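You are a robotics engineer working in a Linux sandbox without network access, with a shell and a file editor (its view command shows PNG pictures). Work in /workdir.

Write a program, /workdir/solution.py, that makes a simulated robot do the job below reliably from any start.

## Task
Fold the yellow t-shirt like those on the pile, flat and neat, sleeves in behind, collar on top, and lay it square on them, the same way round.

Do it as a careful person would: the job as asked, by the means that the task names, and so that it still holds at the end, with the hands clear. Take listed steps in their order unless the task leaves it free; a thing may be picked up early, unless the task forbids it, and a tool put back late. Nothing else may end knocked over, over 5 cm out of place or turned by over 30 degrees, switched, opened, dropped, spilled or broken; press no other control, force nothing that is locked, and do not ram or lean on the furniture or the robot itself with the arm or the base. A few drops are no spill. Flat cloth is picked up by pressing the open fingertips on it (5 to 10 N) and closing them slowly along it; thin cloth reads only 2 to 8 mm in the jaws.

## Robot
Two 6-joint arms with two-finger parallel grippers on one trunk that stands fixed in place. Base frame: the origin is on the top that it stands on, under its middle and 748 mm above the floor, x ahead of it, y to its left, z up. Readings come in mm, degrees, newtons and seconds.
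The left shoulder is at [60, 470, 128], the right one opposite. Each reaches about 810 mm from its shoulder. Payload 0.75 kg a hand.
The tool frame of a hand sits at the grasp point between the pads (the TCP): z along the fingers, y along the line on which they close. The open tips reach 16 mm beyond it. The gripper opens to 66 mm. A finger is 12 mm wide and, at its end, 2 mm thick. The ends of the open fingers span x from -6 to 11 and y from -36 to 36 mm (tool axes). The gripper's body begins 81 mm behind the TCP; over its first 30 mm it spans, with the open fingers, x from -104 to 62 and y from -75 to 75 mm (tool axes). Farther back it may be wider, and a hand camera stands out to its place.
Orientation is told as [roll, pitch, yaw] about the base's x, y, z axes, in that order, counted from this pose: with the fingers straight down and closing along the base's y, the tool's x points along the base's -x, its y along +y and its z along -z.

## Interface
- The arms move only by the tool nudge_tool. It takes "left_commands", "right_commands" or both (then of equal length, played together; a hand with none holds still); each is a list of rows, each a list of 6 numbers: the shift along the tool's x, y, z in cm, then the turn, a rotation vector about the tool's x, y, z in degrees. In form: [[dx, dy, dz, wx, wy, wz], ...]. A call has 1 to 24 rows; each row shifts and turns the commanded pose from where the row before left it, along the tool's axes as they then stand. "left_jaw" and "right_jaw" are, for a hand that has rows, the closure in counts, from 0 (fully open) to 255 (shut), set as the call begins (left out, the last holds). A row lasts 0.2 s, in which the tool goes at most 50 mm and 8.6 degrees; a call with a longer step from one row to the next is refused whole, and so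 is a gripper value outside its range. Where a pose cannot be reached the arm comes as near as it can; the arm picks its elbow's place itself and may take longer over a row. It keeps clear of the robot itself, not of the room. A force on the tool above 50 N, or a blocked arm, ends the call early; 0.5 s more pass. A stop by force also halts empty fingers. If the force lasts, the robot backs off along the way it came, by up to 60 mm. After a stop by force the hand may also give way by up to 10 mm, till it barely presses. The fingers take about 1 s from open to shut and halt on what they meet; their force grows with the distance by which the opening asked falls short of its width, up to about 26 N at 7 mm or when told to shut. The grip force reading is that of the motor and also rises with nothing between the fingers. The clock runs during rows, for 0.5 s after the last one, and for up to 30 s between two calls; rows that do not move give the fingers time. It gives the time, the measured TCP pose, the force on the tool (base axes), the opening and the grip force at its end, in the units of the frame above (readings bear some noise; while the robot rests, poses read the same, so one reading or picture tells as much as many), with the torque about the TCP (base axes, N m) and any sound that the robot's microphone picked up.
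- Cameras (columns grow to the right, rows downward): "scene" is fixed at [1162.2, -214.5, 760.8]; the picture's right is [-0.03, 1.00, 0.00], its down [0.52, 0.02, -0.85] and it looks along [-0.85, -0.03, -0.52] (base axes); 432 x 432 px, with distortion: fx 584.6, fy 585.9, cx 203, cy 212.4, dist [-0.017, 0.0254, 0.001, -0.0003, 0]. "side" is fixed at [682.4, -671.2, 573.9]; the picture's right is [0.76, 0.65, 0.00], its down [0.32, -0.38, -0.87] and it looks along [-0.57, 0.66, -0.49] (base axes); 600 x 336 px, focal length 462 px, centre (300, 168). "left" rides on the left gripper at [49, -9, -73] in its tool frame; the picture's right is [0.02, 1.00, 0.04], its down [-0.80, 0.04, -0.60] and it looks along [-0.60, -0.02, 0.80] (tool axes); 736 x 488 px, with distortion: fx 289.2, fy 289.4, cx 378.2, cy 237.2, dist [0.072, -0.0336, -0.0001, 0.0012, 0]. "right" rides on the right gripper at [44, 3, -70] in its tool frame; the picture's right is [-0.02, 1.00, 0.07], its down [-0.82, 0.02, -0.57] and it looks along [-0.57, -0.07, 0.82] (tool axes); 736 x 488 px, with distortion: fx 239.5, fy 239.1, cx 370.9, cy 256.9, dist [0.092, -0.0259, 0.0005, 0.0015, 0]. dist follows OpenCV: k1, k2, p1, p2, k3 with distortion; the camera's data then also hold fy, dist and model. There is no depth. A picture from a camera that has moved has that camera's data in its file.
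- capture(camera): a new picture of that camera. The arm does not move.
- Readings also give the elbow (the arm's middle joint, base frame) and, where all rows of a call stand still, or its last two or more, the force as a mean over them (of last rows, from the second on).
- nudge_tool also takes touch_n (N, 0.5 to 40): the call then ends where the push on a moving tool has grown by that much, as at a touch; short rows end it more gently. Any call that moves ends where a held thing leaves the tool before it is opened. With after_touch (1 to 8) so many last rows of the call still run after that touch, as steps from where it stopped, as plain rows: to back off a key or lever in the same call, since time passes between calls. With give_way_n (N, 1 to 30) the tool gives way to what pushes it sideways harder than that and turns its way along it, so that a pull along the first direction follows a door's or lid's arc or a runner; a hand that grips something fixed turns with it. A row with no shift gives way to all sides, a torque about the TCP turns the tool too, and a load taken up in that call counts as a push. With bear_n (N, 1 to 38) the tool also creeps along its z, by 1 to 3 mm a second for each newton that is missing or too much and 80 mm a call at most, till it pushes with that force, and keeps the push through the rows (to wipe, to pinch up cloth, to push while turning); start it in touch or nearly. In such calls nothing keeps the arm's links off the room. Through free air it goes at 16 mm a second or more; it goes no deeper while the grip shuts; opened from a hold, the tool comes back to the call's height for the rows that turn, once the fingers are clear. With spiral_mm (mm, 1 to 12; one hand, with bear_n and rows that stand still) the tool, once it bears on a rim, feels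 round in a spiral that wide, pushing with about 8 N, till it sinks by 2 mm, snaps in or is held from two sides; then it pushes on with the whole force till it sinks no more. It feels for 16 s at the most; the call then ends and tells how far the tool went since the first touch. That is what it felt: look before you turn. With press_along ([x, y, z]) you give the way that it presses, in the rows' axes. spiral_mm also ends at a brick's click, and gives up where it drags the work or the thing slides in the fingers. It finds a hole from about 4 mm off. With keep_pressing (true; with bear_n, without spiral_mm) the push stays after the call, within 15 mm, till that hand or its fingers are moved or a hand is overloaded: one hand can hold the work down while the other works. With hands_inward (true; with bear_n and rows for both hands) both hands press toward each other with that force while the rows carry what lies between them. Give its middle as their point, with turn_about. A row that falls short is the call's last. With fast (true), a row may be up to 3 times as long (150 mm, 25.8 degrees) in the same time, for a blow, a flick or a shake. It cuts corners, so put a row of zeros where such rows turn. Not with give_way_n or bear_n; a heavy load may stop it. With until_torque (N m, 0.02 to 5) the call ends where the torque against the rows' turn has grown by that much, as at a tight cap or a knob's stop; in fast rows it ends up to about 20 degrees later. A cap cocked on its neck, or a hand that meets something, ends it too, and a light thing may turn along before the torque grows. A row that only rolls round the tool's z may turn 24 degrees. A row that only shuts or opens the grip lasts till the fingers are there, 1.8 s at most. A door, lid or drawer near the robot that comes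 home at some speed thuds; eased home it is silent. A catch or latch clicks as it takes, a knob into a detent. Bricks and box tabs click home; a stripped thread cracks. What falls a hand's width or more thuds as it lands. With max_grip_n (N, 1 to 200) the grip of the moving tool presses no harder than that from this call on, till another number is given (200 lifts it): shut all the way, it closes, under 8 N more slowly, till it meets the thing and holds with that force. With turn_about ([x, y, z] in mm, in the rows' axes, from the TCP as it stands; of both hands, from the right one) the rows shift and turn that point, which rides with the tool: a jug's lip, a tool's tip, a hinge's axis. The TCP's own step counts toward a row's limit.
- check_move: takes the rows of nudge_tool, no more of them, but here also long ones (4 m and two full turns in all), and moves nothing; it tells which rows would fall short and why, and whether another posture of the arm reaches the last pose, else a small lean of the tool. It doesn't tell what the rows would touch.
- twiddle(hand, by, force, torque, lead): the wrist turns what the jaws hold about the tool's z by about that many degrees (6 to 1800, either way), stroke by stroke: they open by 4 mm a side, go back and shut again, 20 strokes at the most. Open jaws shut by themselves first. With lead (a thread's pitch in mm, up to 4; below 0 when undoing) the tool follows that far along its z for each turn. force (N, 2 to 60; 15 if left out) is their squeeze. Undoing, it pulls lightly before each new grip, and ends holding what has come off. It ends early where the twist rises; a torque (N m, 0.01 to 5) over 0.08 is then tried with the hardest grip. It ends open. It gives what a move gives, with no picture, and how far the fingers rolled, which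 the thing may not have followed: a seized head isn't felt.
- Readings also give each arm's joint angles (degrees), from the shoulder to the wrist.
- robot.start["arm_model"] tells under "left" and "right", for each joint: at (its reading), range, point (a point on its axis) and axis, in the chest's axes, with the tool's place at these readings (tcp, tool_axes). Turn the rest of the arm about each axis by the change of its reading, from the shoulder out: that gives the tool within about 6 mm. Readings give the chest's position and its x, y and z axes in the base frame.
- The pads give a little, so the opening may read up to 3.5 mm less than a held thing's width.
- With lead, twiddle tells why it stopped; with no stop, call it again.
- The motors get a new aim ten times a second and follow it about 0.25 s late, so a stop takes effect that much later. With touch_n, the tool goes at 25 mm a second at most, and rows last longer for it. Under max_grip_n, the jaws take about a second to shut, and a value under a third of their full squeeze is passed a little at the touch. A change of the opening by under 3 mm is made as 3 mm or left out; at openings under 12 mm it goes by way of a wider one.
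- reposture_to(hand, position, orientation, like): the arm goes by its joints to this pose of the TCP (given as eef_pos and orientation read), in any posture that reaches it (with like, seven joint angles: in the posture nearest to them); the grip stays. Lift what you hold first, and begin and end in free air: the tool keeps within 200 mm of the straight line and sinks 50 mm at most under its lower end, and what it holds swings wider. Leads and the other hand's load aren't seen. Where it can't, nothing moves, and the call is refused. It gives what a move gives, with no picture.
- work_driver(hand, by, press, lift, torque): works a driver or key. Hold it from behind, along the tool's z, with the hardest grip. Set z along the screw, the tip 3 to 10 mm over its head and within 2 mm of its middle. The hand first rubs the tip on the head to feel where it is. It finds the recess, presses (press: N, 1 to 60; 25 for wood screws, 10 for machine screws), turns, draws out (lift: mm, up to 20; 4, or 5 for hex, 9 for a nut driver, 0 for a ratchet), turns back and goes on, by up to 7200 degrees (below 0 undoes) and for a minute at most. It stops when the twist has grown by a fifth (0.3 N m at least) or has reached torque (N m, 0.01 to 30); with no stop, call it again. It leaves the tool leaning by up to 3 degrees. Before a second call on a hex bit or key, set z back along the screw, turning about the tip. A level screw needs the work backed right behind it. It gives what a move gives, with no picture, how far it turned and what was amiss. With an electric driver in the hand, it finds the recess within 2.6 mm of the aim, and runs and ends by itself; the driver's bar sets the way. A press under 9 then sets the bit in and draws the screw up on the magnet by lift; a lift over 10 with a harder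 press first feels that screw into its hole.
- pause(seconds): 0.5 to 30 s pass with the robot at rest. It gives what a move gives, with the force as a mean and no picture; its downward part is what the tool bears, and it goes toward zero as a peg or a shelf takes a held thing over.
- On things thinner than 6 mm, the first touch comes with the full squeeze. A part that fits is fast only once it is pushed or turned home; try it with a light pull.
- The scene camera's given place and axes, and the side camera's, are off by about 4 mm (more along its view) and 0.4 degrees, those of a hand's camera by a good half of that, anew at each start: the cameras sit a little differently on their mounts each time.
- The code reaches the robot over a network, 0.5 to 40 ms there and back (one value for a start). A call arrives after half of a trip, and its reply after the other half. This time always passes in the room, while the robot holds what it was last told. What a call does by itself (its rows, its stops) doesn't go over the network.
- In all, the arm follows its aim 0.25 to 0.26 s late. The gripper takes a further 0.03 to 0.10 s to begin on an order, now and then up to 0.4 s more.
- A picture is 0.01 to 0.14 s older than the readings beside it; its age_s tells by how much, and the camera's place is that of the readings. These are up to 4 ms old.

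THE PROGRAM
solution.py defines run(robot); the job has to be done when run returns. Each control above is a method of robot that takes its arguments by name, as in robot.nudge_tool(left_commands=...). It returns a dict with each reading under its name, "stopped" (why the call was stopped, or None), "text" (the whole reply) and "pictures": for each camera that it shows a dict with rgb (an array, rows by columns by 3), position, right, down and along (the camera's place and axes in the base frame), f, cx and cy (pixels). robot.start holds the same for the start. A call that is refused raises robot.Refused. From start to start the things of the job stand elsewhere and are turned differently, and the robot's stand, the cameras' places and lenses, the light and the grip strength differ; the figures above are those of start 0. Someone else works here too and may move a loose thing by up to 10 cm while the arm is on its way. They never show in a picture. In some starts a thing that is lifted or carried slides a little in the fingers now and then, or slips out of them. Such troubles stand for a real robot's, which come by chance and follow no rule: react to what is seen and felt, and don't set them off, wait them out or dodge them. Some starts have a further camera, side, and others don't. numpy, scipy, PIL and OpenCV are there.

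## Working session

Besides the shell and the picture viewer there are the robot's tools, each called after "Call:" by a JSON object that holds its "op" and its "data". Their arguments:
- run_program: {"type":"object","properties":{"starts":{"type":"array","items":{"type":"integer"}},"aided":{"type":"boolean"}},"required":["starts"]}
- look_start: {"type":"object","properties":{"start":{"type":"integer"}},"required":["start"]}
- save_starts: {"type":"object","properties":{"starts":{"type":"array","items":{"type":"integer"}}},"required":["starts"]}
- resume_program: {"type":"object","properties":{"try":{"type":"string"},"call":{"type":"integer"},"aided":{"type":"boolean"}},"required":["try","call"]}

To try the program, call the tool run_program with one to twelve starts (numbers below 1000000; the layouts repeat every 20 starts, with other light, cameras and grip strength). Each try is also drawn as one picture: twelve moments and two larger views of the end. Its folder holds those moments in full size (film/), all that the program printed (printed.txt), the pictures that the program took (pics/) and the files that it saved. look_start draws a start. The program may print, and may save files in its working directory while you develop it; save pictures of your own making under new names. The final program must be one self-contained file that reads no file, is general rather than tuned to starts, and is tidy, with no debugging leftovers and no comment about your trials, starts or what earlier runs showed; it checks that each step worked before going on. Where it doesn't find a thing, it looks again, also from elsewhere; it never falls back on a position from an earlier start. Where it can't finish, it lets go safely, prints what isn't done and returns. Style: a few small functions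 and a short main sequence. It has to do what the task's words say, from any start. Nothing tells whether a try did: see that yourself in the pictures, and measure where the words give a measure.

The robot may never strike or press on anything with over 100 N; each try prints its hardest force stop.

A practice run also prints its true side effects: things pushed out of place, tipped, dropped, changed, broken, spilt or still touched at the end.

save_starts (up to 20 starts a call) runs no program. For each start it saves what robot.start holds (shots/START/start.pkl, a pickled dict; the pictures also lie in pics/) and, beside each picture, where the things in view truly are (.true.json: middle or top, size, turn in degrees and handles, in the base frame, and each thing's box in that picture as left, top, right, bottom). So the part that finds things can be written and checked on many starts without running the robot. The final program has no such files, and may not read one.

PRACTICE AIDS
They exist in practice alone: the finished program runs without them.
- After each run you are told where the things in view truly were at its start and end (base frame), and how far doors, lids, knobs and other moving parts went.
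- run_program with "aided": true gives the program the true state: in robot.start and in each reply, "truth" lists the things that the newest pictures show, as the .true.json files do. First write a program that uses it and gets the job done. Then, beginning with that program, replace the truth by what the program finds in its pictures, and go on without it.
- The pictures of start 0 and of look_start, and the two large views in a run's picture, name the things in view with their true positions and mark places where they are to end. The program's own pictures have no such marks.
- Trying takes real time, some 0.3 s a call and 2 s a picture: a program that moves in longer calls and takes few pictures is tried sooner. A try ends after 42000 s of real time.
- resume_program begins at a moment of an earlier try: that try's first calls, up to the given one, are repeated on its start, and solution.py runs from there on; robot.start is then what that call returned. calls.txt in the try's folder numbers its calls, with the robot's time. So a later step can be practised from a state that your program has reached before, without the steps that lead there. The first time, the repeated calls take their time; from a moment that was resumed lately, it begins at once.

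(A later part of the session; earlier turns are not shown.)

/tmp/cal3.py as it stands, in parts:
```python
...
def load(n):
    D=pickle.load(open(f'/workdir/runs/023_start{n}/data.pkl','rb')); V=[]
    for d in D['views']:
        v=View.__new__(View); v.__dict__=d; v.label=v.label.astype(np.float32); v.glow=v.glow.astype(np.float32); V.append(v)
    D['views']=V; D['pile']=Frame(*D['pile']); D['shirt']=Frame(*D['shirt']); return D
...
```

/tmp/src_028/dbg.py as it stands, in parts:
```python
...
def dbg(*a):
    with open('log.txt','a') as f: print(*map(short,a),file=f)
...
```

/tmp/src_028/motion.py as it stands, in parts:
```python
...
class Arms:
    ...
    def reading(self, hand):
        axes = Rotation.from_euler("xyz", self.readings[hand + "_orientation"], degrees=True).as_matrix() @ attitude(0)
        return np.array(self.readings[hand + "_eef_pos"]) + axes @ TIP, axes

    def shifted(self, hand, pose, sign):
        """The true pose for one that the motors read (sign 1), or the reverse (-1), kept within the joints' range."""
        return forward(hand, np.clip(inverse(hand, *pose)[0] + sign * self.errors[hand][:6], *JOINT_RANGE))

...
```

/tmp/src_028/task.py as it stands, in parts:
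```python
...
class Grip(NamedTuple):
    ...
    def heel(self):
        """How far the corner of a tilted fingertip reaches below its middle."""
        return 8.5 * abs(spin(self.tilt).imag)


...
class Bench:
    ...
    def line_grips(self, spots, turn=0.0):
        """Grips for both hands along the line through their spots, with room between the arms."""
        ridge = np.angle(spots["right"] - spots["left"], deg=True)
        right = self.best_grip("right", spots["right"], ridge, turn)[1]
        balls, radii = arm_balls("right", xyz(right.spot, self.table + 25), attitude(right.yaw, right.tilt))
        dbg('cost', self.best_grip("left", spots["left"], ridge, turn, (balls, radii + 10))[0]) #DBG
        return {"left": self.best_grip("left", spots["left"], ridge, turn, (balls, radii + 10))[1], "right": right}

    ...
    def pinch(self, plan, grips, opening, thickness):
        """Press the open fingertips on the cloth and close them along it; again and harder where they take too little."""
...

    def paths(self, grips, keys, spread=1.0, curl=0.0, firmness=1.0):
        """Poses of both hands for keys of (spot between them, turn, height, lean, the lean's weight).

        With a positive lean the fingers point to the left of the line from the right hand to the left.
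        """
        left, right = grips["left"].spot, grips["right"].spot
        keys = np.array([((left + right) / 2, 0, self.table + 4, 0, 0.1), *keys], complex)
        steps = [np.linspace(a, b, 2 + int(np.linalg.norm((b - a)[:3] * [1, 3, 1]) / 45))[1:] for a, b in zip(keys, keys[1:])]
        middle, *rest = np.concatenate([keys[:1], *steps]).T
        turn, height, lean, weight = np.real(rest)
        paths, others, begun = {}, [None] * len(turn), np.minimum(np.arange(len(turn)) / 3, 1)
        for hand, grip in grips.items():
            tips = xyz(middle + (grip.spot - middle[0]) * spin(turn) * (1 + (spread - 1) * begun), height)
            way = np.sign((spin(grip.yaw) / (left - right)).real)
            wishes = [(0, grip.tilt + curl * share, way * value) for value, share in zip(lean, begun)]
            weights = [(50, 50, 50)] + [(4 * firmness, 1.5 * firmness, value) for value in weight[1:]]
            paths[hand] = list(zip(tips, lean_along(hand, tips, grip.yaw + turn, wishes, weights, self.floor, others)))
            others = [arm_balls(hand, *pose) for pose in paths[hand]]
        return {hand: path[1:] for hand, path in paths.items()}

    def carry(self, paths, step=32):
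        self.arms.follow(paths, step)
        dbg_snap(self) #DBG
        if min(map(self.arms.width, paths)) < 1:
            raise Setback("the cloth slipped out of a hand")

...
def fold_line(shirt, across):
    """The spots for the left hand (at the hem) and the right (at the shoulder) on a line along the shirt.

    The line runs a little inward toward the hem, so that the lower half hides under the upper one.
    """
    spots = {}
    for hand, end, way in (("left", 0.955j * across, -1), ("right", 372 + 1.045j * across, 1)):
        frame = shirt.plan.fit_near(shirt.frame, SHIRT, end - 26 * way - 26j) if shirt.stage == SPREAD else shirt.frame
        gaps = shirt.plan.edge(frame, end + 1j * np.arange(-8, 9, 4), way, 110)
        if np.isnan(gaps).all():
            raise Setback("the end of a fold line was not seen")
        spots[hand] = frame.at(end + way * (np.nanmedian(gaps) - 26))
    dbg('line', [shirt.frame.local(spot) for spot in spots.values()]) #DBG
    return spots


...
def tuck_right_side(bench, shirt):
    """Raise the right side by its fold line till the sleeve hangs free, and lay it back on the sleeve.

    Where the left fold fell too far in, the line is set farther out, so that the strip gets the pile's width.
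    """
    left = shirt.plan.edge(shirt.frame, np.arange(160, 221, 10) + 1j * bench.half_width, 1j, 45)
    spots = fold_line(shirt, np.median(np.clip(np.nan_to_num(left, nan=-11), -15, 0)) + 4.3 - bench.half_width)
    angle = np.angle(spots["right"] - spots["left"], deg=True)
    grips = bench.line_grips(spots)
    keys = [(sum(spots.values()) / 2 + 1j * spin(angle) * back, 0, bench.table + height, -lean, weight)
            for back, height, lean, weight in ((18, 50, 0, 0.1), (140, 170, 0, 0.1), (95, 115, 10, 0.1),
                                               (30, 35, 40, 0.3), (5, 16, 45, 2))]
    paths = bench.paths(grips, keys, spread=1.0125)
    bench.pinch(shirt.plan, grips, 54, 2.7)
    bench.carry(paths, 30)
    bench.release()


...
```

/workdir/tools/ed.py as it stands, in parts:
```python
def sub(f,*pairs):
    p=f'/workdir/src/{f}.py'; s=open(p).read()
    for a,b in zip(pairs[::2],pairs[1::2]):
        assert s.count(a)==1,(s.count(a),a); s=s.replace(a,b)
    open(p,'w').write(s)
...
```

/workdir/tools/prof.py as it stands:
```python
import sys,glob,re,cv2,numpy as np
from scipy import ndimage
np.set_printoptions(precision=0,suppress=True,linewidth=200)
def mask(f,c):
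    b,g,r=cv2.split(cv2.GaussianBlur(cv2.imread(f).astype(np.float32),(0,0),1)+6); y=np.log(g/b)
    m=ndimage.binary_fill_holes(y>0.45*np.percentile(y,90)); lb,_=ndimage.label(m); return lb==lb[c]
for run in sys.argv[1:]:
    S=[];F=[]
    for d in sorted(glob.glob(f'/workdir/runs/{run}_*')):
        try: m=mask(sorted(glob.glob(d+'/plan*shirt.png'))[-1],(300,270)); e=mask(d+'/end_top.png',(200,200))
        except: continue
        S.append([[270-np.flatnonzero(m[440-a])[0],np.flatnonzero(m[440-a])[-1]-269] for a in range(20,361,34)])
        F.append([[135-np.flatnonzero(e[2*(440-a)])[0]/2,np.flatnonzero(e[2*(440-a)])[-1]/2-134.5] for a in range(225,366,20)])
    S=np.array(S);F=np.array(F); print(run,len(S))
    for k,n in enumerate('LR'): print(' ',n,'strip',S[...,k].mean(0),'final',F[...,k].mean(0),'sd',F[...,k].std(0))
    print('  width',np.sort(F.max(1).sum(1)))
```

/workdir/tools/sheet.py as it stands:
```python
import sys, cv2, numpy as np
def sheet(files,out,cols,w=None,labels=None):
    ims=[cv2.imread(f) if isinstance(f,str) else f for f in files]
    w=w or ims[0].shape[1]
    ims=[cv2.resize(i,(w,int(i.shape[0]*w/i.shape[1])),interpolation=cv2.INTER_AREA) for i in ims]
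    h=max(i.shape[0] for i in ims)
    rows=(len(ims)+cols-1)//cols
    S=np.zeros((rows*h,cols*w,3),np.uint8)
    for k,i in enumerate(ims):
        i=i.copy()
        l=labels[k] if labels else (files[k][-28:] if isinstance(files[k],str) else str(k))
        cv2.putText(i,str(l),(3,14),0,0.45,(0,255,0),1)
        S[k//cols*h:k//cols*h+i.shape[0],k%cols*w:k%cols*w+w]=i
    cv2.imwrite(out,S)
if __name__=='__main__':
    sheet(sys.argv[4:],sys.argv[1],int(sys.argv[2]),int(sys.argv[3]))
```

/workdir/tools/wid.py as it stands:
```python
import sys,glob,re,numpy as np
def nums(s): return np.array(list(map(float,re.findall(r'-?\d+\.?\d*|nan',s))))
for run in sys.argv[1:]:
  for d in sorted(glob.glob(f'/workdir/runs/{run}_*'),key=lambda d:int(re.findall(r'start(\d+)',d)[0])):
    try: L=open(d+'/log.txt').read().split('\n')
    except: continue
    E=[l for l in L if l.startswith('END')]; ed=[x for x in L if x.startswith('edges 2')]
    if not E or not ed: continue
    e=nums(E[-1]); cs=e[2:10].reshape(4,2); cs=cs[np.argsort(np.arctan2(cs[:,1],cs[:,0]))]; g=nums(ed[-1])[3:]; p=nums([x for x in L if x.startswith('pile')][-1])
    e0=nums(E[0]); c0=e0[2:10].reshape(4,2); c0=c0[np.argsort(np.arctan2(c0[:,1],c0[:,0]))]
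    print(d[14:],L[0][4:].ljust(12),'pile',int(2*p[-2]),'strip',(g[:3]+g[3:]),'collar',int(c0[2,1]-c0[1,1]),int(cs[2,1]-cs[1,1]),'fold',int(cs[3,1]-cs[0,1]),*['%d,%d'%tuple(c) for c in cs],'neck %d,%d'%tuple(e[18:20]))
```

```bash
cd /workdir && grep -n -A22 "^edges 1" runs/027_start415/log.txt | tail -24 | cut -c1-170; cat > tools/t2z.py <<'E'
import sys,glob,re,numpy as np
np.set_printoptions(precision=2,suppress=True,linewidth=200)
def nums(s): return np.array(list(map(float,re.findall(r'-?\d+\.?\d*|nan',s))))
R=[]
for run in sys.argv[1:]:
  for d in sorted(glob.glob(f'/workdir/runs/{run}_*')):
    L=open(d+'/log.txt').read().split('\n'); f=lambda k:[nums(x) for x in L if x.startswith(k)]
    try: e1,e2,ln=f('edges 1')[-1],f('edges 2')[-1],f('line')[-1]
    except IndexError: continue
    tb=f('calib')[-1][24]; i=max(k for k,x in enumerate(L) if x.startswith('line'))
    M=[nums(x) for x in L[i:] if x.startswith('[') and x.count('|')==2]; j=[k for k,m in enumerate(M) if m[10]<10 and m[19]<10][0]; p,c=M[j],M[j+1]
    g=nums([x for x in L[i:] if x.startswith('close')][0])
    res=e2[3:6]+e2[6:9]-e1[3:6]+np.linspace(ln[1],ln[3],3)
    R.append([int(d.split('start')[1])%20,*res,p[4]+p[7]-tb,p[13]+p[16]-tb,p[10],p[19],c[4]+c[7]-tb,c[13]+c[16]-tb,p[9],p[18],abs(g[4]),abs(g[8]),*e1[3:6],ln[3]])
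R=np.array([r for r in R if np.isfinite(r).all()]); print(len(R),R.mean(0)); print(R.std(0)); print('zl zr wl wr cl cr Fl Fr tl tr e1 e1 e1 ln'); print(np.corrcoef(R.T)[1:4,4:])
for l in range(20):
    if (R[:,0]==l).any(): print(l,R[R[:,0]==l,3],R[R[:,0]==l,5],R[R[:,0]==l,7])
np.save('/tmp/t2z.npy',R)
E
python3 tools/t2z.py 019 020 022 024 026 027
```

```text
54:edges 1 (262,-4) [79.5 73.5 77.5]
55-shirt [(404,88) -98.2] 1 1.00 [51. 79.]
56-line [(32,-85) (348,-93)]
57-cost 4.2
58-left leans [[0 0 0] [0 0 0] [0 0 15] [0 0 22] [0 0 37]] strain 0.00
59-right leans [[0 0 0] [0 0 0] [0 0 0] [0 0 -22] [0 0 -37]] strain 0.00
60-[360] t152.0 l [315  69  50] e [ 0 -2  8] 1 Fz 1.6 w 65.9 | r [ 261 -243   50] e [ 3 -3  2] 1 Fz 1.4 w 65.5 | 
61-close look 0.00 {left:[(315,69) -99.7 0.00] right:[(261,-243) 80.3 0.00]}
62-[364] t154.8 l [315  69  50] e [ 0 -2  6] 1 Fz 0.9 w 53.6 | r [ 261 -243   50] e [ 3 -3 -1] 1 Fz 1.3 w 54.4 | 
63-[368] t156.7 l [315  69 -10] e [ 1 -3  9] 1 Fz 1.6 w 53.6 | r [ 261 -243   -6] e [ 3 -2  3] 1 Fz 3.7 w 54.4 | 
64-[375] t157.4 l [315  69 -17] e [ 2 -4 11] 1 Fz 4.3 w 53.6 | r [ 261 -243   -9] e [ 3 -1  5] 1 Fz 16.6 w 54.7 | 
65-[381] t158.2 l [315  69 -23] e [ 2 -5 16] 1 Fz 15.5 w 54.0 | r [ 261 -243   -8] e [ 3 -1  4] 1 Fz 13.0 w 54.7 | 
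66-[471] t165.3 l [315  69 -23] e [ 0 -8 16] 2 Fz 11.6 w 5.4 | r [ 261 -243   -8] e [2 0 4] 1 Fz 8.5 w 5.0 | 
67-[517] t170.4 l [320  70  11] e [ 0 -2  2] 0 Fz -1.4 w 4.3 | r [ 266 -246   11] e [ 3 -1  2] 1 Fz 1.8 w 4.7 | 
68-   T {own_corners:[[422.0 75.0 -8.0] [359.0 85.0 -8.0] [364.0 -225.0 -4.0] [298.0 -209.0 -8.0]] neck:[328.0 -288.0 -8.0] top_z:28.0}
69-[528] t172.0 l [320  70  24] e [-1  1 -5] 1 Fz -2.1 w 26.3 | r [ 266 -246   16] e [ 2 -3 -3] 1 Fz -2.9 w 25.9 | 
70-[537] t173.5 l [299  73  92] e [-1  3 -6] 1 Fz -2.1 w 26.3 | r [ 245 -242   84] e [ 1 -6 -6] 1 Fz -2.1 w 25.9 | 
71-[540] t178.4 l [330 430 280] e [ 0  1 -4] 2 Fz -2.1 w 65.9 | r [ 301 -168  411] e [-4 -1 -1] 1 Fz -5.1 w 65.9 | 
72-[544] t183.9 l [330 430 280] e [ 0  1 -4] 2 Fz -1.8 w 65.9 | r [ 299 -205  400] e [ 0  1 -5] 1 Fz 1.7 w 65.9 | 
73-[545] t185.5 l [330 430 280] e [ 0  1 -4] 2 Fz -2.2 w 65.9 | r [ 297 -210  404] e [ 0  1 -5] 1 Fz 2.9 w 65.9 | 
74-edges 2 (261,-1) [86.5 84.5 86.5] [83.5 85.5 92.5]
75-shirt [(387,92) -99.0] 2 0.98 [26. 47. 80.]
76-[548] t188.6 l [330 430 280] e [ 0  1 -4] 2 Fz -2.7 w 65.9 | r [ 332 -223  365] e [-3 -2 -1] 1 Fz -4.7 w 65.9 | 
70 [  9.84   4.87  -3.54  -4.57  -0.53   0.23   5.24   5.12  12.75  15.85  10.87  11.53   0.     0.    70.07  73.16  78.37 -92.56]
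[5.6  7.84 5.01 6.37 2.18 1.91 1.35 1.32 6.86 1.96 1.77 2.9  0.   0.   9.76 4.83 5.07 2.49]
zl zr wl wr cl cr Fl Fr tl tr e1 e1 e1 ln
[[ 0.07  0.04  0.03 -0.16 -0.    0.12  0.01 -0.02   nan   nan -0.57 -0.21 -0.04 -0.08]
 [-0.54 -0.48  0.12 -0.04  0.32  0.3   0.05 -0.21   nan   nan  0.28  0.2   0.1  -0.28]
 [-0.57 -0.47  0.07 -0.07  0.36  0.21 -0.07 -0.19   nan   nan  0.37  0.21 -0.07 -0.19]]
0 [-2.5 -2.5 -5.5] [0.2 0.4 0. ] [6.6 5.4 6.6]
1 [-6.5 -3.5 -8.5  1.5 -6.5] [2.1 0.6 2.4 2.  0.7] [6.7 3.7 7.2 3.8 5.6]
2 [ 0.5 -3.5  4.5] [-1.1 -0.7 -1. ] [4.9 4.  7. ]
3 [2.5 0.5] [1.8 0.9] [3.4 3.8]
4 [-3.5 -6.5] [ 0.3  -0.26] [6.2 6.5]
5 [-5.5] [-0.4] [4.7]
6 [ -0.5  -5.5  -3.5  -1.5 -10.5] [-2.3  -0.46 -1.43 -0.41 -3.1 ] [4.4 5.7 3.5 6.3 4.8]
8 [ -8.5 -13.5 -12.5 -19.5  -6.5 -13.5 -12.5   0.5  -9.5 -14.5] [3.5 1.4 2.8 1.8 2.8 2.9 0.9 0.9 2.8 1.5] [3.4 7.2 3.9 4.1 6.5 3.6 3.6 5.4 5.5 4.1]
9 [  3.5 -14.5] [-0.7  0.8] [3.2 4. ]
10 [-16.5  -6.5 -11.5  -8.5  -8.5] [1.5 0.6 1.8 0.7 1.7] [5.9 4.8 7.  3.9 4. ]
11 [2.5] [-1.66] [4.8]
12 [-7.5 -9.5  5.5  3.5] [0.9 0.8 1.2 1.7] [3.8 4.2 3.4 5.6]
13 [ -5.5  -5.5 -11.5   2.5 -11.5   1.5 -12.5] [0.7 1.6 0.6 2.5 0.2 0.1 1. ] [4.3 4.4 6.5 6.1 6.6 3.8 7.6]
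14 [-4.5] [1.5] [5.2]
15 [-4.5  0.5  5.5  1.5 15.5  8.5] [-6.86 -3.1  -4.75 -2.7  -5.65 -2.28] [6.5 6.7 6.1 4.2 3.4 5. ]
16 [-13.5  -6.5  -6.5   1.5] [-0.6 -0.6 -0.1 -0.8] [3.4 7.3 4.4 5.1]
17 [-5.5] [2.1] [3.8]
18 [ 0.5 -0.5 -6.5 -6.5 -6.5 -4.5] [-0.6  0.9  1.  -0.5  0.8  0.6] [5.4 3.7 3.8 7.7 5.7 5.1]
19 [-2.5  1.5] [ 0.1  -0.23] [6.5 7.7]
numpy/lib/_function_base_impl.py:3065: RuntimeWarning: invalid value encountered in divide
  c /= stddev[:, None]
numpy/lib/_function_base_impl.py:3066: RuntimeWarning: invalid value encountered in divide
  c /= stddev[None, :]
```

```bash
cd /workdir && python3 - <<'E'
import numpy as np
np.set_printoptions(precision=2,suppress=True,linewidth=200)
R=np.load('/tmp/t2z.npy'); R=R[abs(R[:,8]-13)<8]
for sel,nm in ((R[:,0]>=0,'all'),(R[:,0]!=15,'no15'),(~np.isin(R[:,0],(8,15)),'no 8,15')):
  Q=R[sel]
  for k in (1,2,3):
    for cols in ([4,5],[4,5,8,9]):
        A=np.c_[Q[:,cols],np.ones(len(Q))]; p=np.linalg.lstsq(A,Q[:,k],rcond=None)[0]; print(nm,k,p,'%.1f -> %.1f'%(Q[:,k].std(),(Q[:,k]-A@p).std()),end='   ')
    print()
print([(int(l),R[R[:,0]==l][:,4:6].mean(0).round(1).tolist()) for l in np.unique(R[:,0])])
E
for n in 400 401 403 404 406 408 410 412 415 416 418; do echo -n "$n table $(grep ^calib runs/027_start$n/log.txt | awk '{print $(NF-1)}') ; "; done
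```

```text
all 1 [ 0.71 -0.4   4.88] 8.3 -> 8.2   all 1 [ 0.73 -0.46 -0.15  0.61 -2.83] 8.3 -> 8.1   
all 2 [-1.1  -0.22 -4.28] 5.0 -> 4.0   all 2 [ -0.89  -0.36   0.05   0.42 -11.47] 5.0 -> 3.9   
all 3 [-1.39 -0.41 -5.35] 6.5 -> 5.2   all 3 [-1.15 -0.54  0.14  0.17 -9.71] 6.5 -> 5.1   
no15 1 [1.6  0.05 4.1 ] 8.6 -> 8.3   no15 1 [ 1.47 -0.   -0.14  0.4  -0.34] 8.6 -> 8.2   
no15 2 [-0.45 -0.4  -4.36] 4.1 -> 3.9   no15 2 [-0.32 -0.56  0.06  0.3  -9.73] 4.1 -> 3.9   
no15 3 [-0.83 -1.12 -4.92] 5.6 -> 5.1   no15 3 [-0.61 -1.23  0.15 -0.01 -6.69] 5.6 -> 5.0   
no 8,15 1 [ 0.92 -0.23  3.32] 5.5 -> 5.4   no 8,15 1 [ 0.93 -0.24 -0.05  0.24  0.35] 5.5 -> 5.4   
no 8,15 2 [-0.64 -0.58 -4.59] 4.2 -> 4.0   no 8,15 2 [-0.47 -0.8   0.09  0.24 -9.4 ] 4.2 -> 3.9   
no 8,15 3 [-0.62 -0.66 -4.41] 4.9 -> 4.7   no 8,15 3 [ -0.39  -0.95   0.09   0.46 -12.62] 4.9 -> 4.7   
[(0, [0.5, 0.2]), (1, [0.5, 2.2]), (2, [-1.6, -0.9]), (4, [-0.5, 0.0]), (5, [-0.4, -0.4]), (6, [-1.8, -1.8]), (8, [1.6, 2.1]), (9, [0.3, -0.7]), (10, [2.3, 0.9]), (11, [-1.7, -1.7]), (12, [-0.5, 1.1]), (13, [-1.4, 0.8]), (14, [-0.5, 1.5]), (15, [-6.1, -4.5]), (16, [-1.0, -0.7]), (17, [0.1, 2.1]), (18, [0.4, 0.4]), (19, [-1.1, -0.1])]
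400 table -7.0 ; 401 table -6.7 ; 403 table -3.9 ; 404 table -1.74 ; 406 table 2.1 ; 408 table -5.5 ; 410 table -6.7 ; 412 table -7.7 ; 415 table -1.72 ; 416 table -2.2 ; 418 table -7.6 ; 
```

```bash
cd /workdir && grep -n -B1 -A16 "^def tuck_right_side" src/task.py | tail -14 && python3 - <<'E'
exec(open('tools/ed.py').read())
sub('task','''    grips = bench.line_grips(spots)
    keys =''','''    grips = bench.line_grips(spots)
    bench.pinch(shirt.plan, grips, 54, 2.7)
    bench.feel_table(grips)
    keys =''','''    paths = bench.paths(grips, keys, spread=1.0125)
    bench.pinch(shirt.plan, grips, 54, 2.7)
    bench.carry(paths, 30)
''','''    bench.carry(bench.paths(grips, keys, spread=1.0125), 30)
''','''    def paths(self''','''    def feel_table(self, grips):
        """Correct the table's height by that of the fingertips which press on it."""
        heights = [self.arms.shifted(hand, self.arms.reading(hand), 1)[0][2] - grip.heel() for hand, grip in grips.items()]
        dbg('felt', np.array(heights) - self.table) #DBG
        self.table += np.clip(np.mean(heights) - self.table, -8, 4)

    def paths(self''','372 + 1.045j * across','372 + 1.025j * across')
E
./build.sh
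```

```text
354-    Where the left fold fell too far in, the line is set farther out, so that the strip gets the pile's width.
355-    """
356-    left = shirt.plan.edge(shirt.frame, np.arange(160, 221, 10) + 1j * bench.half_width, 1j, 45)
357-    spots = fold_line(shirt, np.median(np.clip(np.nan_to_num(left, nan=-11), -15, 0)) + 4.3 - bench.half_width)
358-    angle = np.angle(spots["right"] - spots["left"], deg=True)
359-    grips = bench.line_grips(spots)
360-    keys = [(sum(spots.values()) / 2 + 1j * spin(angle) * back, 0, bench.table + height, -lean, weight)
361-            for back, height, lean, weight in ((18, 50, 0, 0.1), (140, 170, 0, 0.1), (95, 115, 10, 0.1),
362-                                               (30, 35, 40, 0.3), (5, 16, 45, 2))]
363-    paths = bench.paths(grips, keys, spread=1.0125)
364-    bench.pinch(shirt.plan, grips, 54, 2.7)
365-    bench.carry(paths, 30)
366-    bench.release()
367-
1062 solution.py
```

Call:
{"op": "run_program", "data": {"starts": [419,428,435,430,436,432,422,425,429,431,433,437], "aided": true}}

```text
start 419: the program ran to its end; ended at 285 s after 126 calls; force stops 0; side effects: none; picture: runs/031_start419/film.png
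truly, at the start (base frame, mm): yellow t-shirt middle [439.0, -103.0, 2.0], its own corners (two of the hem, then the upper outer ends) [[241.0, 56.0, 1.0], [232.0, -245.0, 1.0], [520.0, -334.0, 3.0], [552.0, 122.0, 2.0]], the middle of its top edge [617.0, -113.0, 1.0], 100% lying open; folded yellow t-shirt middle [427.0, 272.0, 50.0], turned 81.0 degrees; folded yellow t-shirt middle [425.0, 267.0, 30.0], turned 82.0 degrees; folded yellow t-shirt middle [432.0, 273.0, 9.0], turned 80.0 degrees
truly, at the end (base frame, mm): yellow t-shirt middle [437.0, 271.0, 72.0], its own corners (two of the hem, then the upper outer ends) [[356.0, 235.0, 66.0], [361.0, 339.0, 66.0], [384.0, 256.0, 73.0], [390.0, 303.0, 67.0]], the middle of its top edge [342.0, 285.0, 62.0], 26% lying open; price stand middle [197.0, 441.0, 55.0], turned 92.0 degrees; folded yellow t-shirt middle [427.0, 272.0, 50.0], turned 81.0 degrees; folded yellow t-shirt middle [425.0, 267.0, 30.0], turned 82.0 degrees; folded yellow t-shirt middle [432.0, 273.0, 9.0], turned 80.0 degrees

start 428: the program ran to its end; ended at 331 s after 146 calls; force stops 0; side effects: none; picture: runs/031_start428/film.png
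truly, at the start (base frame, mm): yellow t-shirt middle [348.0, -135.0, -5.0], its own corners (two of the hem, then the upper outer ends) [[98.0, -148.0, -6.0], [291.0, -372.0, -6.0], [576.0, -232.0, -6.0], [280.0, -76.0, 6.0]], the middle of its top edge [480.0, -8.0, -6.0], 94% lying open; folded yellow t-shirt middle [154.0, 187.0, 43.0], turned 118.0 degrees; folded yellow t-shirt middle [156.0, 183.0, 22.0], turned 119.0 degrees; folded yellow t-shirt middle [159.0, 192.0, 2.0], turned 117.0 degrees
truly, at the end (base frame, mm): yellow t-shirt middle [165.0, 197.0, 68.0], its own corners (two of the hem, then the upper outer ends) [[101.0, 121.0, 60.0], [104.0, 170.0, 65.0], [156.0, 137.0, 69.0], [125.0, 209.0, 72.0]], the middle of its top edge [75.0, 169.0, 55.0], 26% lying open; folded yellow t-shirt middle [154.0, 187.0, 43.0], turned 118.0 degrees; folded yellow t-shirt middle [156.0, 183.0, 22.0], turned 119.0 degrees; folded yellow t-shirt middle [159.0, 192.0, 2.0], turned 117.0 degrees

start 435: the program ran to its end; ended at 306 s after 136 calls; force stops 0; side effects: none; picture: runs/031_start435/film.png
truly, at the start (base frame, mm): yellow t-shirt middle [334.0, -138.0, -6.0], its own corners (two of the hem, then the upper outer ends) [[92.0, -151.0, -8.0], [278.0, -386.0, -7.0], [356.0, -171.0, 6.0], [285.0, 101.0, -7.0]], the middle of its top edge [487.0, -35.0, -8.0], 92% lying open; folded yellow t-shirt middle [140.0, 198.0, 41.0], turned 131.0 degrees; folded yellow t-shirt middle [145.0, 192.0, 21.0], turned 133.0 degrees; folded yellow t-shirt middle [143.0, 201.0, 1.0], turned 130.0 degrees
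truly, at the end (base frame, mm): yellow t-shirt middle [148.0, 208.0, 65.0], its own corners (two of the hem, then the upper outer ends) [[114.0, 133.0, 59.0], [67.0, 169.0, 63.0], [141.0, 161.0, 68.0], [91.0, 201.0, 66.0]], the middle of its top edge [65.0, 156.0, 58.0], 28% lying open; folded yellow t-shirt middle [141.0, 198.0, 41.0], turned 131.0 degrees; folded yellow t-shirt middle [145.0, 192.0, 21.0], turned 133.0 degrees; folded yellow t-shirt middle [143.0, 201.0, 1.0], turned 130.0 degrees

start 430: the program ran to its end; ended at 316 s after 141 calls; force stops 0; side effects: none; picture: runs/031_start430/film.png
truly, at the start (base frame, mm): yellow t-shirt middle [246.0, -187.0, -5.0], its own corners (two of the hem, then the upper outer ends) [[123.0, -175.0, 16.0], [41.0, -335.0, -5.0], [348.0, -411.0, -7.0], [339.0, 48.0, -6.0]], the middle of its top edge [424.0, -180.0, -7.0], 97% lying open; folded yellow t-shirt middle [263.0, 188.0, 42.0], turned 58.0 degrees; folded yellow t-shirt middle [265.0, 183.0, 22.0], turned 59.0 degrees; folded yellow t-shirt middle [273.0, 183.0, 1.0], turned 56.0 degrees
truly, at the end (base frame, mm): yellow t-shirt middle [264.0, 191.0, 66.0], its own corners (two of the hem, then the upper outer ends) [[175.0, 171.0, 62.0], [225.0, 247.0, 61.0], [196.0, 193.0, 71.0], [249.0, 215.0, 65.0]], the middle of its top edge [186.0, 254.0, 52.0], 29% lying open; folded yellow t-shirt middle [263.0, 188.0, 42.0], turned 58.0 degrees; folded yellow t-shirt middle [265.0, 183.0, 22.0], turned 59.0 degrees; folded yellow t-shirt middle [273.0, 183.0, 1.0], turned 56.0 degrees

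start 436: the program ran to its end; ended at 293 s after 127 calls; force stops 0; side effects: none; picture: runs/031_start436/film.png
truly, at the start (base frame, mm): yellow t-shirt middle [295.0, -188.0, -3.0], its own corners (two of the hem, then the upper outer ends) [[77.0, -56.0, -3.0], [104.0, -356.0, -2.0], [416.0, -409.0, -2.0], [375.0, 50.0, -2.0]], the middle of its top edge [474.0, -172.0, -3.0], 100% lying open; folded yellow t-shirt middle [182.0, 197.0, 46.0], turned 120.0 degrees; folded yellow t-shirt middle [185.0, 192.0, 25.0], turned 121.0 degrees; folded yellow t-shirt middle [187.0, 198.0, 5.0], turned 119.0 degrees
truly, at the end (base frame, mm): yellow t-shirt middle [199.0, 206.0, 68.0], its own corners (two of the hem, then the upper outer ends) [[152.0, 133.0, 61.0], [124.0, 219.0, 65.0], [178.0, 147.0, 76.0], [146.0, 208.0, 62.0]], the middle of its top edge [99.0, 155.0, 58.0], 31% lying open; folded yellow t-shirt middle [182.0, 197.0, 46.0], turned 120.0 degrees; folded yellow t-shirt middle [185.0, 192.0, 25.0], turned 121.0 degrees; folded yellow t-shirt middle [187.0, 198.0, 5.0], turned 119.0 degrees

start 432: the program ran to its end; ended at 293 s after 126 calls; force stops 0; side effects: none; picture: runs/031_start432/film.png
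truly, at the start (base frame, mm): yellow t-shirt middle [409.0, -162.0, -6.0], its own corners (two of the hem, then the upper outer ends) [[188.0, -36.0, -8.0], [222.0, -335.0, -7.0], [525.0, -357.0, -3.0], [484.0, 76.0, -7.0]], the middle of its top edge [587.0, -145.0, -8.0], 100% lying open; folded yellow t-shirt middle [376.0, 230.0, 41.0], turned 102.0 degrees; folded yellow t-shirt middle [376.0, 222.0, 21.0], turned 103.0 degrees; folded yellow t-shirt middle [380.0, 229.0, 1.0], turned 101.0 degrees
truly, at the end (base frame, mm): yellow t-shirt middle [399.0, 237.0, 65.0], its own corners (two of the hem, then the upper outer ends) [[335.0, 179.0, 59.0], [318.0, 270.0, 61.0], [372.0, 216.0, 64.0], [372.0, 253.0, 57.0]], the middle of its top edge [295.0, 200.0, 53.0], 30% lying open; folded yellow t-shirt middle [376.0, 230.0, 41.0], turned 102.0 degrees; folded yellow t-shirt middle [376.0, 222.0, 21.0], turned 103.0 degrees; folded yellow t-shirt middle [380.0, 229.0, 1.0], turned 101.0 degrees

start 422: the program ran to its end; ended at 337 s after 147 calls; force stops 0; side effects: none; picture: runs/031_start422/film.png
truly, at the start (base frame, mm): yellow t-shirt middle [296.0, -193.0, -6.0], its own corners (two of the hem, then the upper outer ends) [[84.0, -54.0, -8.0], [106.0, -355.0, -7.0], [421.0, -405.0, -8.0], [403.0, 23.0, -8.0]], the middle of its top edge [429.0, -216.0, -8.0], 96% lying open; folded yellow t-shirt middle [211.0, 198.0, 41.0], turned 96.0 degrees; folded yellow t-shirt middle [211.0, 192.0, 20.0], turned 97.0 degrees; folded yellow t-shirt middle [215.0, 200.0, 0.0], turned 94.0 degrees
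truly, at the end (base frame, mm): yellow t-shirt middle [217.0, 203.0, 65.0], its own corners (two of the hem, then the upper outer ends) [[132.0, 163.0, 57.0], [136.0, 213.0, 67.0], [166.0, 177.0, 72.0], [189.0, 230.0, 60.0]], the middle of its top edge [118.0, 204.0, 56.0], 27% lying open; folded yellow t-shirt middle [211.0, 198.0, 41.0], turned 96.0 degrees; folded yellow t-shirt middle [211.0, 192.0, 20.0], turned 97.0 degrees; folded yellow t-shirt middle [215.0, 200.0, 0.0], turned 94.0 degrees

start 425: the program ran to its end; ended at 289 s after 124 calls; force stops 0; side effects: none; picture: runs/031_start425/film.png
truly, at the start (base frame, mm): yellow t-shirt middle [420.0, -193.0, -3.0], its own corners (two of the hem, then the upper outer ends) [[228.0, -34.0, -4.0], [209.0, -333.0, -4.0], [435.0, -291.0, 16.0], [540.0, 23.0, -4.0]], the middle of its top edge [599.0, -213.0, -4.0], 98% lying open; folded yellow t-shirt middle [498.0, 201.0, 45.0], turned 91.0 degrees; folded yellow t-shirt middle [497.0, 193.0, 24.0], turned 92.0 degrees; folded yellow t-shirt middle [502.0, 200.0, 4.0], turned 89.0 degrees; price stand middle [112.0, 328.0, 50.0], turned 26.0 degrees
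truly, at the end (base frame, mm): yellow t-shirt middle [525.0, 200.0, 68.0], its own corners (two of the hem, then the upper outer ends) [[438.0, 135.0, 58.0], [451.0, 220.0, 59.0], [489.0, 174.0, 65.0], [492.0, 227.0, 71.0]], the middle of its top edge [423.0, 197.0, 56.0], 27% lying open; price stand middle [112.0, 328.0, 50.0], turned 26.0 degrees; folded yellow t-shirt middle [502.0, 198.0, 45.0], turned 91.0 degrees; folded yellow t-shirt middle [499.0, 191.0, 24.0], turned 91.0 degrees; folded yellow t-shirt middle [505.0, 199.0, 4.0], turned 89.0 degrees
Not done: the shirt sticks out over the edge of the pile

start 429: the program ran to its end; ended at 303 s after 131 calls; force stops 0; side effects: none; picture: runs/031_start429/film.png
truly, at the start (base frame, mm): yellow t-shirt middle [267.0, -215.0, -6.0], its own corners (two of the hem, then the upper outer ends) [[81.0, -43.0, -6.0], [47.0, -342.0, -5.0], [343.0, -456.0, -5.0], [394.0, 2.0, -5.0]], the middle of its top edge [447.0, -236.0, -6.0], 100% lying open; folded yellow t-shirt middle [347.0, 152.0, 43.0], turned 84.0 degrees; folded yellow t-shirt middle [345.0, 146.0, 22.0], turned 86.0 degrees; folded yellow t-shirt middle [351.0, 153.0, 2.0], turned 83.0 degrees; bumper disc middle [501.0, 855.0, 5.0], turned 84.0 degrees
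truly, at the end (base frame, mm): yellow t-shirt middle [350.0, 155.0, 65.0], its own corners (two of the hem, then the upper outer ends) [[263.0, 133.0, 62.0], [296.0, 200.0, 59.0], [290.0, 136.0, 71.0], [321.0, 162.0, 58.0]], the middle of its top edge [252.0, 155.0, 55.0], 28% lying open; folded yellow t-shirt middle [347.0, 152.0, 43.0], turned 84.0 degrees; folded yellow t-shirt middle [345.0, 146.0, 22.0], turned 86.0 degrees; folded yellow t-shirt middle [351.0, 153.0, 2.0], turned 83.0 degrees

start 431: the program ran to its end; ended at 301 s after 129 calls; force stops 0; side effects: none; picture: runs/031_start431/film.png
truly, at the start (base frame, mm): yellow t-shirt middle [269.0, -163.0, 1.0], its own corners (two of the hem, then the upper outer ends) [[57.0, -32.0, 0.0], [79.0, -332.0, 0.0], [334.0, -273.0, 31.0], [358.0, 67.0, 0.0]], the middle of its top edge [450.0, -158.0, 0.0], 97% lying open; folded yellow t-shirt middle [298.0, 231.0, 49.0], turned 82.0 degrees; folded yellow t-shirt middle [298.0, 226.0, 28.0], turned 83.0 degrees; folded yellow t-shirt middle [305.0, 232.0, 8.0], turned 80.0 degrees
truly, at the end (base frame, mm): yellow t-shirt middle [305.0, 224.0, 73.0], its own corners (two of the hem, then the upper outer ends) [[240.0, 212.0, 68.0], [233.0, 253.0, 70.0], [247.0, 210.0, 88.0], [258.0, 213.0, 87.0]], the middle of its top edge [217.0, 231.0, 61.0], 27% lying open; folded yellow t-shirt middle [298.0, 231.0, 49.0], turned 82.0 degrees; folded yellow t-shirt middle [298.0, 226.0, 28.0], turned 83.0 degrees; folded yellow t-shirt middle [305.0, 232.0, 8.0], turned 80.0 degrees

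start 433: the program ran to its end; ended at 315 s after 139 calls; force stops 0; side effects: none; picture: runs/031_start433/film.png
truly, at the start (base frame, mm): yellow t-shirt middle [338.0, -126.0, -6.0], its own corners (two of the hem, then the upper outer ends) [[83.0, -143.0, -6.0], [271.0, -233.0, 1.0], [558.0, -250.0, -7.0], [272.0, 111.0, -6.0]], the middle of its top edge [477.0, -20.0, -7.0], 96% lying open; folded yellow t-shirt middle [100.0, 198.0, 42.0], turned 108.0 degrees; folded yellow t-shirt middle [103.0, 195.0, 21.0], turned 109.0 degrees; folded yellow t-shirt middle [106.0, 203.0, 1.0], turned 107.0 degrees
truly, at the end (base frame, mm): yellow t-shirt middle [105.0, 208.0, 63.0], its own corners (two of the hem, then the upper outer ends) [[31.0, 127.0, 61.0], [15.0, 259.0, 64.0], [68.0, 170.0, 62.0], [46.0, 202.0, 57.0]], the middle of its top edge [15.0, 180.0, 54.0], 29% lying open; folded yellow t-shirt middle [100.0, 198.0, 42.0], turned 108.0 degrees; folded yellow t-shirt middle [103.0, 195.0, 21.0], turned 109.0 degrees; folded yellow t-shirt middle [106.0, 203.0, 1.0], turned 107.0 degrees

start 437: the program ran to its end; ended at 303 s after 132 calls; force stops 0; side effects: none; picture: runs/031_start437/film.png
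truly, at the start (base frame, mm): yellow t-shirt middle [290.0, -190.0, -2.0], its own corners (two of the hem, then the upper outer ends) [[80.0, -48.0, -3.0], [92.0, -349.0, -2.0], [401.0, -416.0, -2.0], [382.0, 44.0, -2.0]], the middle of its top edge [470.0, -183.0, -3.0], 100% lying open; folded yellow t-shirt middle [212.0, 150.0, 46.0], turned 119.0 degrees; folded yellow t-shirt middle [215.0, 146.0, 25.0], turned 120.0 degrees; folded yellow t-shirt middle [217.0, 152.0, 5.0], turned 117.0 degrees
truly, at the end (base frame, mm): yellow t-shirt middle [221.0, 166.0, 69.0], its own corners (two of the hem, then the upper outer ends) [[186.0, 55.0, 64.0], [146.0, 197.0, 61.0], [145.0, 155.0, 58.0], [190.0, 164.0, 61.0]], the middle of its top edge [136.0, 91.0, 58.0], 33% lying open; folded yellow t-shirt middle [212.0, 150.0, 46.0], turned 119.0 degrees; folded yellow t-shirt middle [215.0, 146.0, 25.0], turned 120.0 degrees; folded yellow t-shirt middle [217.0, 152.0, 5.0], turned 117.0 degrees
```

```bash
cd /workdir && python3 tools/rep.py 031 end; python3 tools/wid.py 031; python3 tools/skew.py 031 | cut -c1-125; python3 tools/prof.py 031; grep -E "^(felt|SETB)" runs/031_*/log.txt | cut -c15- | tr '\n' ' '
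```

```text
031_start419              pile 162 strip [148. 150. 160.] collar 185 185 fold 155 -86,-78 72,-93 64,92 -95,77 neck 86,0
031_start422              pile 160 strip [161. 153. 153.] collar 163 165 fold 153 -96,-76 89,-86 84,79 -81,77 neck 92,-16
031_start425              pile 161 strip [147. 146. 154.] collar 170 176 fold 144 -100,-73 77,-84 58,92 -105,71 neck 79,0
031_start428              pile 160 strip [151. 146. 152.] collar 165 170 fold 140 -102,-73 79,-93 79,77 -91,67 neck 78,-21
031_start429              pile 162 strip [141. 146. 157.] collar 157 159 fold 153 -84,-83 98,-70 84,89 -95,70 neck 95,7
031_start430              pile 162 strip [149. 151. 156.] collar 175 175 fold 151 -89,-77 97,-91 90,84 -85,74 neck 100,-15
031_start431              pile 164 strip [158. 157. 166.] collar 179 187 fold 149 -85,-79 85,-82 69,105 -104,70 neck 80,11
031_start432              pile 162 strip [160. 156. 160.] collar 157 158 fold 149 -109,-78 85,-71 75,87 -104,71 neck 85,13
031_start433              pile 161 strip [162. 152. 165.] collar 190 190 fold 149 -103,-76 73,-99 75,91 -91,73 neck 86,-9
031_start435              pile 161 strip [151. 157. 165.] collar 182 183 fold 155 -99,-78 76,-99 69,84 -91,77 neck 85,-18
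031_start436              pile 163 strip [160. 156. 161.] collar 183 185 fold 157 -102,-79 83,-91 76,94 -98,78 neck 93,-5
031_start437              pile 164 strip [158. 149. 154.] collar 206 207 fold 141 -101,-72 64,-114 81,93 -96,69 neck 95,15
2 031_422 lean   45 gap  83 | hang neck  -38 hem   -5 dz  -1 du  -1 | pinch dalong  -7 du   4 | end neck  92, -16 hem    2 (2
5 031_425 lean  -60 gap  99 | hang neck  -38 hem   -7 dz -12 du  -1 | pinch dalong  -8 du   4 | end neck  79,  -0 hem   20 (2
8 031_428 lean    8 gap  83 | hang neck  -29 hem    2 dz  -4 du  -2 | pinch dalong  -7 du   5 | end neck  78, -21 hem   12 (2
9 031_429 lean   45 gap  83 | hang neck   -9 hem  -13 dz  -3 du   0 | pinch dalong  -8 du   5 | end neck  95,   7 hem   -7 (2
10 031_430 lean   45 gap  83 | hang neck  -35 hem    0 dz -15 du  -0 | pinch dalong  -7 du   2 | end neck 100, -15 hem   16 (
11 031_431 lean   30 gap  89 | hang neck    2 hem   -8 dz -11 du  -1 | pinch dalong  -7 du   4 | end neck  80,  11 hem    7 (
12 031_432 lean  -45 gap  86 | hang neck  -22 hem   -8 dz   0 du  -2 | pinch dalong  -9 du   3 | end neck  85,  13 hem   -5 (
13 031_433 lean   45 gap  84 | hang neck   -7 hem  -12 dz  -4 du  -1 | pinch dalong  -4 du   4 | end neck  86,  -9 hem  -19 (
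15 031_435 lean  -15 gap  89 | hang neck  -27 hem   -4 dz  -7 du  -2 | pinch dalong -11 du   5 | end neck  85, -18 hem    2 (
16 031_436 lean   -8 gap  84 | hang neck    6 hem   -2 dz   1 du  -1 | pinch dalong  -5 du   5 | end neck  93,  -5 hem   -4 (
17 031_437 lean    8 gap  83 | hang neck   -0 hem   -8 dz  -1 du  -0 | pinch dalong  -1 du   4 | end neck  95,  15 hem   -2 (
19 031_419 lean  -45 gap 102 | hang neck  -20 hem   -4 dz  -8 du  -1 | pinch dalong  -8 du   3 | end neck  86,   0 hem   -4 (
031 12
  L strip [78. 78. 77. 76. 77. 77. 77. 77. 79. 80. 80.] final [77. 79. 81. 84. 88. 89. 90. 87.] sd [4. 4. 5. 6. 6. 6. 7. 8.]
  R strip [78. 76. 76. 75. 76. 76. 76. 77. 78. 79. 80.] final [79. 81. 84. 86. 88. 90. 91. 90.] sd [4. 4. 5. 7. 7. 8. 9. 6.]
  width [164. 170. 180. 180. 181. 182. 182. 184. 186. 192. 194. 206.]
419/log.txt:felt [2.3 3.2] 422/log.txt:felt [1.5 1.9] 425/log.txt:felt [2.  3.2] 428/log.txt:felt [4.6 5.2] 429/log.txt:felt [3.5 4. ] 430/log.txt:felt [4.6 4.7] 431/log.txt:felt [1.4 2.6] 432/log.txt:felt [2.3 4.2] 433/log.txt:felt [2.7 4.5] 435/log.txt:felt [-1.7 -2. ] 436/log.txt:felt [2.1 2.3] 437/log.txt:felt [2.3 4.3] 
```

View /workdir/view/b.png

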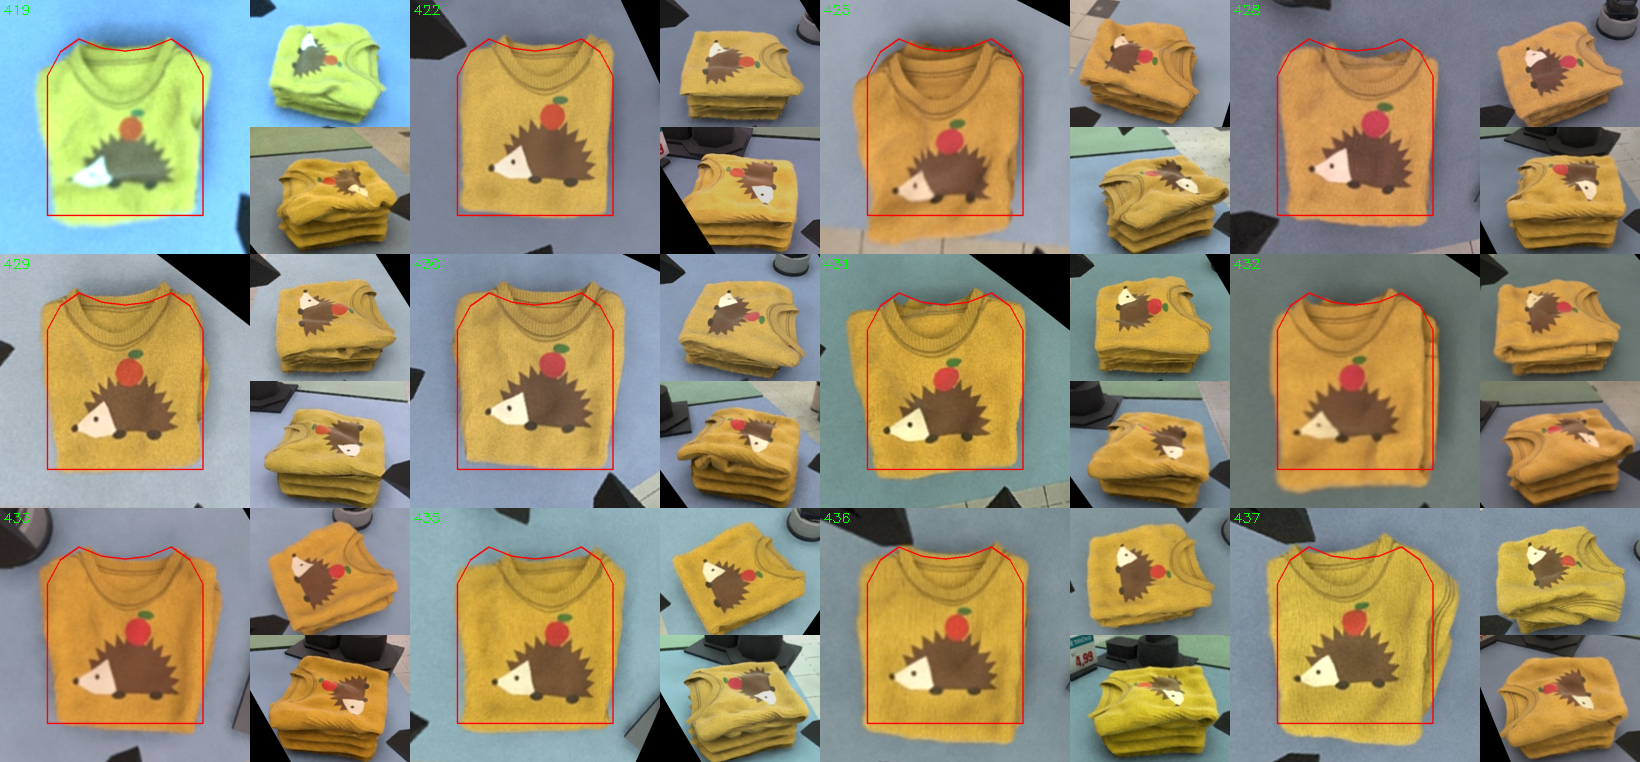

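```bash
cd /workdir && cat tools/hang.py tools/skew.py; grep -H "^END" runs/031_*/log.txt | awk 'NR%2==0' | cut -c15-17,30-200; grep -H "^landing" runs/031_*/log.txt | cut -c15-17,34-
```

```text
import sys,glob,re,cv2,json,numpy as np; sys.path.insert(0,'/workdir/tools')
from sheet import sheet
run=sys.argv[1]; ims=[];L=[]
for s in sys.argv[2:]:
    d=glob.glob(f'/workdir/runs/{run}_start{s}*')[0]
    pl=[l for l in open(d+'/log.txt') if l.startswith('pile')][-1]; x,y=map(int,re.findall(r'\((-?\d+),(-?\d+)\)',pl)[1])
    for cam in ('scene','side'):
        for f in sorted(glob.glob(f'{d}/pics/*_{cam}.png'))[-2:]:
            j=json.load(open(f[:-3]+'json')); P=np.array([x-50,y-20,130.])-j['position']; z=P@j['along']
            u,v=j['cx']+j['f']*(P@j['right'])/z,j['cy']+j['f']*(P@j['down'])/z; k=j['f']/z*400/400
            im=cv2.warpAffine(cv2.imread(f),np.array([[k,0,u-200*k],[0,k,v-200*k]]),(400,400),flags=cv2.INTER_CUBIC|cv2.WARP_INVERSE_MAP)
            ims.append(np.clip(im*(220/np.percentile(im,97)),0,255).astype(np.uint8)); L.append(s)
sheet(ims,'/workdir/view/a.png',min(len(ims),6),270,L)
import sys,glob,re,numpy as np
def nums(s): return np.array(list(map(float,re.findall(r'-?\d+\.?\d*',s))))
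def hands(l): return [(nums(a),nums(b)) for a,b in re.findall(r'[lr] \[([^\]]*)\] e \[([^\]]*)\]',l)]
rows=[]
for run in sys.argv[1:]:
  for d in glob.glob(f'/workdir/runs/{run}_*'):
    L=open(d+'/log.txt').read().split('\n'); E=[l for l in L if l.startswith('END')]
    if not E: continue
    n=int(d.split('start')[1]); it=[i for i,l in enumerate(L) if l.startswith('   T')][-2]; T=nums(L[it]); c=T[:15].reshape(5,3)
    (l,el),(r,er)=hands(L[it-1]); u=(r-l)/np.linalg.norm(r-l); H=(c-(l+r)/2)@u
    i0=max(i for i,x in enumerate(L) if x.startswith('close')); ip=min(i for i in range(i0,len(L)) if re.search(r'w \d\.\d',L[i]))
    (pl,epl),(pr,epr)=hands(L[ip]); pu=(pr-pl)*[1,1,0]; pu/=np.linalg.norm(pu); pw=np.cross(pu,[0,0,1])
    e=nums(E[-1]); ed=[x for x in L if x.startswith('edges')][-1]; lean=nums([x for x in L if x.startswith('landing')][-1])[1]
    rows.append((n%20,f"{run}_{n} lean {lean:4.0f} gap {np.linalg.norm(r-l):3.0f} | hang neck {H[4]:4.0f} hem {H[:2].mean():4.0f} dz {er[2]-el[2]:3.0f} du {(er+el)@u/2:3.0f} | pinch dalong {(epr-epl)@pw:3.0f} du {(epr+epl)@pu/2:3.0f} | end neck {e[18]:3.0f},{e[19]:4.0f} hem {(e[11]+e[13])/2:4.0f} {ed[8:]}"))
for k,r in sorted(rows): print(k,r)
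419 {centre:[(-10,-1)] corners:[(64,92) (-95,77) (-86,-78) (72,-93)] own_corners:[(64,48) (76,-56) (40,23) (41,-25)] neck:[(86,0)]} 36 0.26 pile (-0,-3) 12
422 {centre:[(-6,-4)] corners:[(89,-86) (84,79) (-81,77) (-96,-76)] own_corners:[(82,27) (73,-23) (47,16) (19,-34)] neck:[(92,-16)]} 28 0.27 pile (-3,4) 14
425 {centre:[(-23,-2)] corners:[(77,-84) (58,92) (-105,71) (-100,-73)] own_corners:[(65,62) (51,-23) (13,24) (9,-29)] neck:[(79,-0)]} 35 0.27 pile (6,-8) 13
428 {centre:[(-14,-4)] corners:[(79,77) (-91,67) (-102,-73) (79,-93)] own_corners:[(78,33) (52,-8) (22,45) (15,-33)] neck:[(78,-21)]} 29 0.26 pile (-1,3) 15
429 {centre:[(-3,-3)] corners:[(98,-70) (84,89) (-95,70) (-84,-83)] own_corners:[(82,28) (56,-42) (55,22) (27,-7)] neck:[(95,7)]} 29 0.28 pile (5,0) 12
430 {centre:[(1,-3)] corners:[(90,84) (-85,74) (-89,-77) (97,-91)] own_corners:[(66,61) (63,-30) (59,31) (26,-15)] neck:[(100,-15)]} 34 0.29 pile (3,2) 14
431 {centre:[(-8,6)] corners:[(69,105) (-104,70) (-85,-79) (85,-82)] own_corners:[(55,27) (67,-13) (48,28) (37,23)] neck:[(80,11)]} 39 0.27 pile (7,-5) 14
432 {centre:[(-24,-2)] corners:[(85,-71) (75,87) (-104,71) (-109,-78)] own_corners:[(51,41) (48,-51) (7,13) (-1,-23)] neck:[(85,13)]} 34 0.30 pile (4,-3) 14
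433 {centre:[(-8,-8)] corners:[(75,91) (-91,73) (-103,-76) (73,-99)] own_corners:[(88,46) (62,-84) (39,17) (50,-20)] neck:[(86,-9)]} 29 0.29 pile (0,-2) 11
435 {centre:[(-12,-3)] corners:[(76,-99) (69,84) (-91,77) (-99,-78)] own_corners:[(63,31) (75,-27) (24,28) (36,-35)] neck:[(85,-18)]} 31 0.28 pile (3,-2) 14
436 {centre:[(-19,1)] corners:[(83,-91) (76,94) (-98,78) (-102,-79)] own_corners:[(58,40) (39,-48) (28,41) (26,-28)] neck:[(93,-5)]} 33 0.31 pile (-1,1) 12
437 {centre:[(-16,-10)] corners:[(64,-114) (81,93) (-96,69) (-101,-72)] own_corners:[(69,70) (35,-73) (56,-37) (12,-23)] neck:[(95,15)]} 40 0.33 pile (2,-4) 13
419 45.0 -45.0 (30,0) 18
422 37.5 45.0 (17,0) 0
425 37.5 -60.0 (32,0) 15
428 37.5 7.5 (22,0) 0
429 37.5 45.0 (17,0) 0
430 37.5 45.0 (17,0) 0
431 37.5 30.0 (19,0) 0
432 37.5 -45.0 (30,0) 0
433 37.5 45.0 (17,0) 0
435 37.5 -15.0 (26,0) 0
436 37.5 -7.5 (24,0) 0
437 37.5 7.5 (22,0) 0
```

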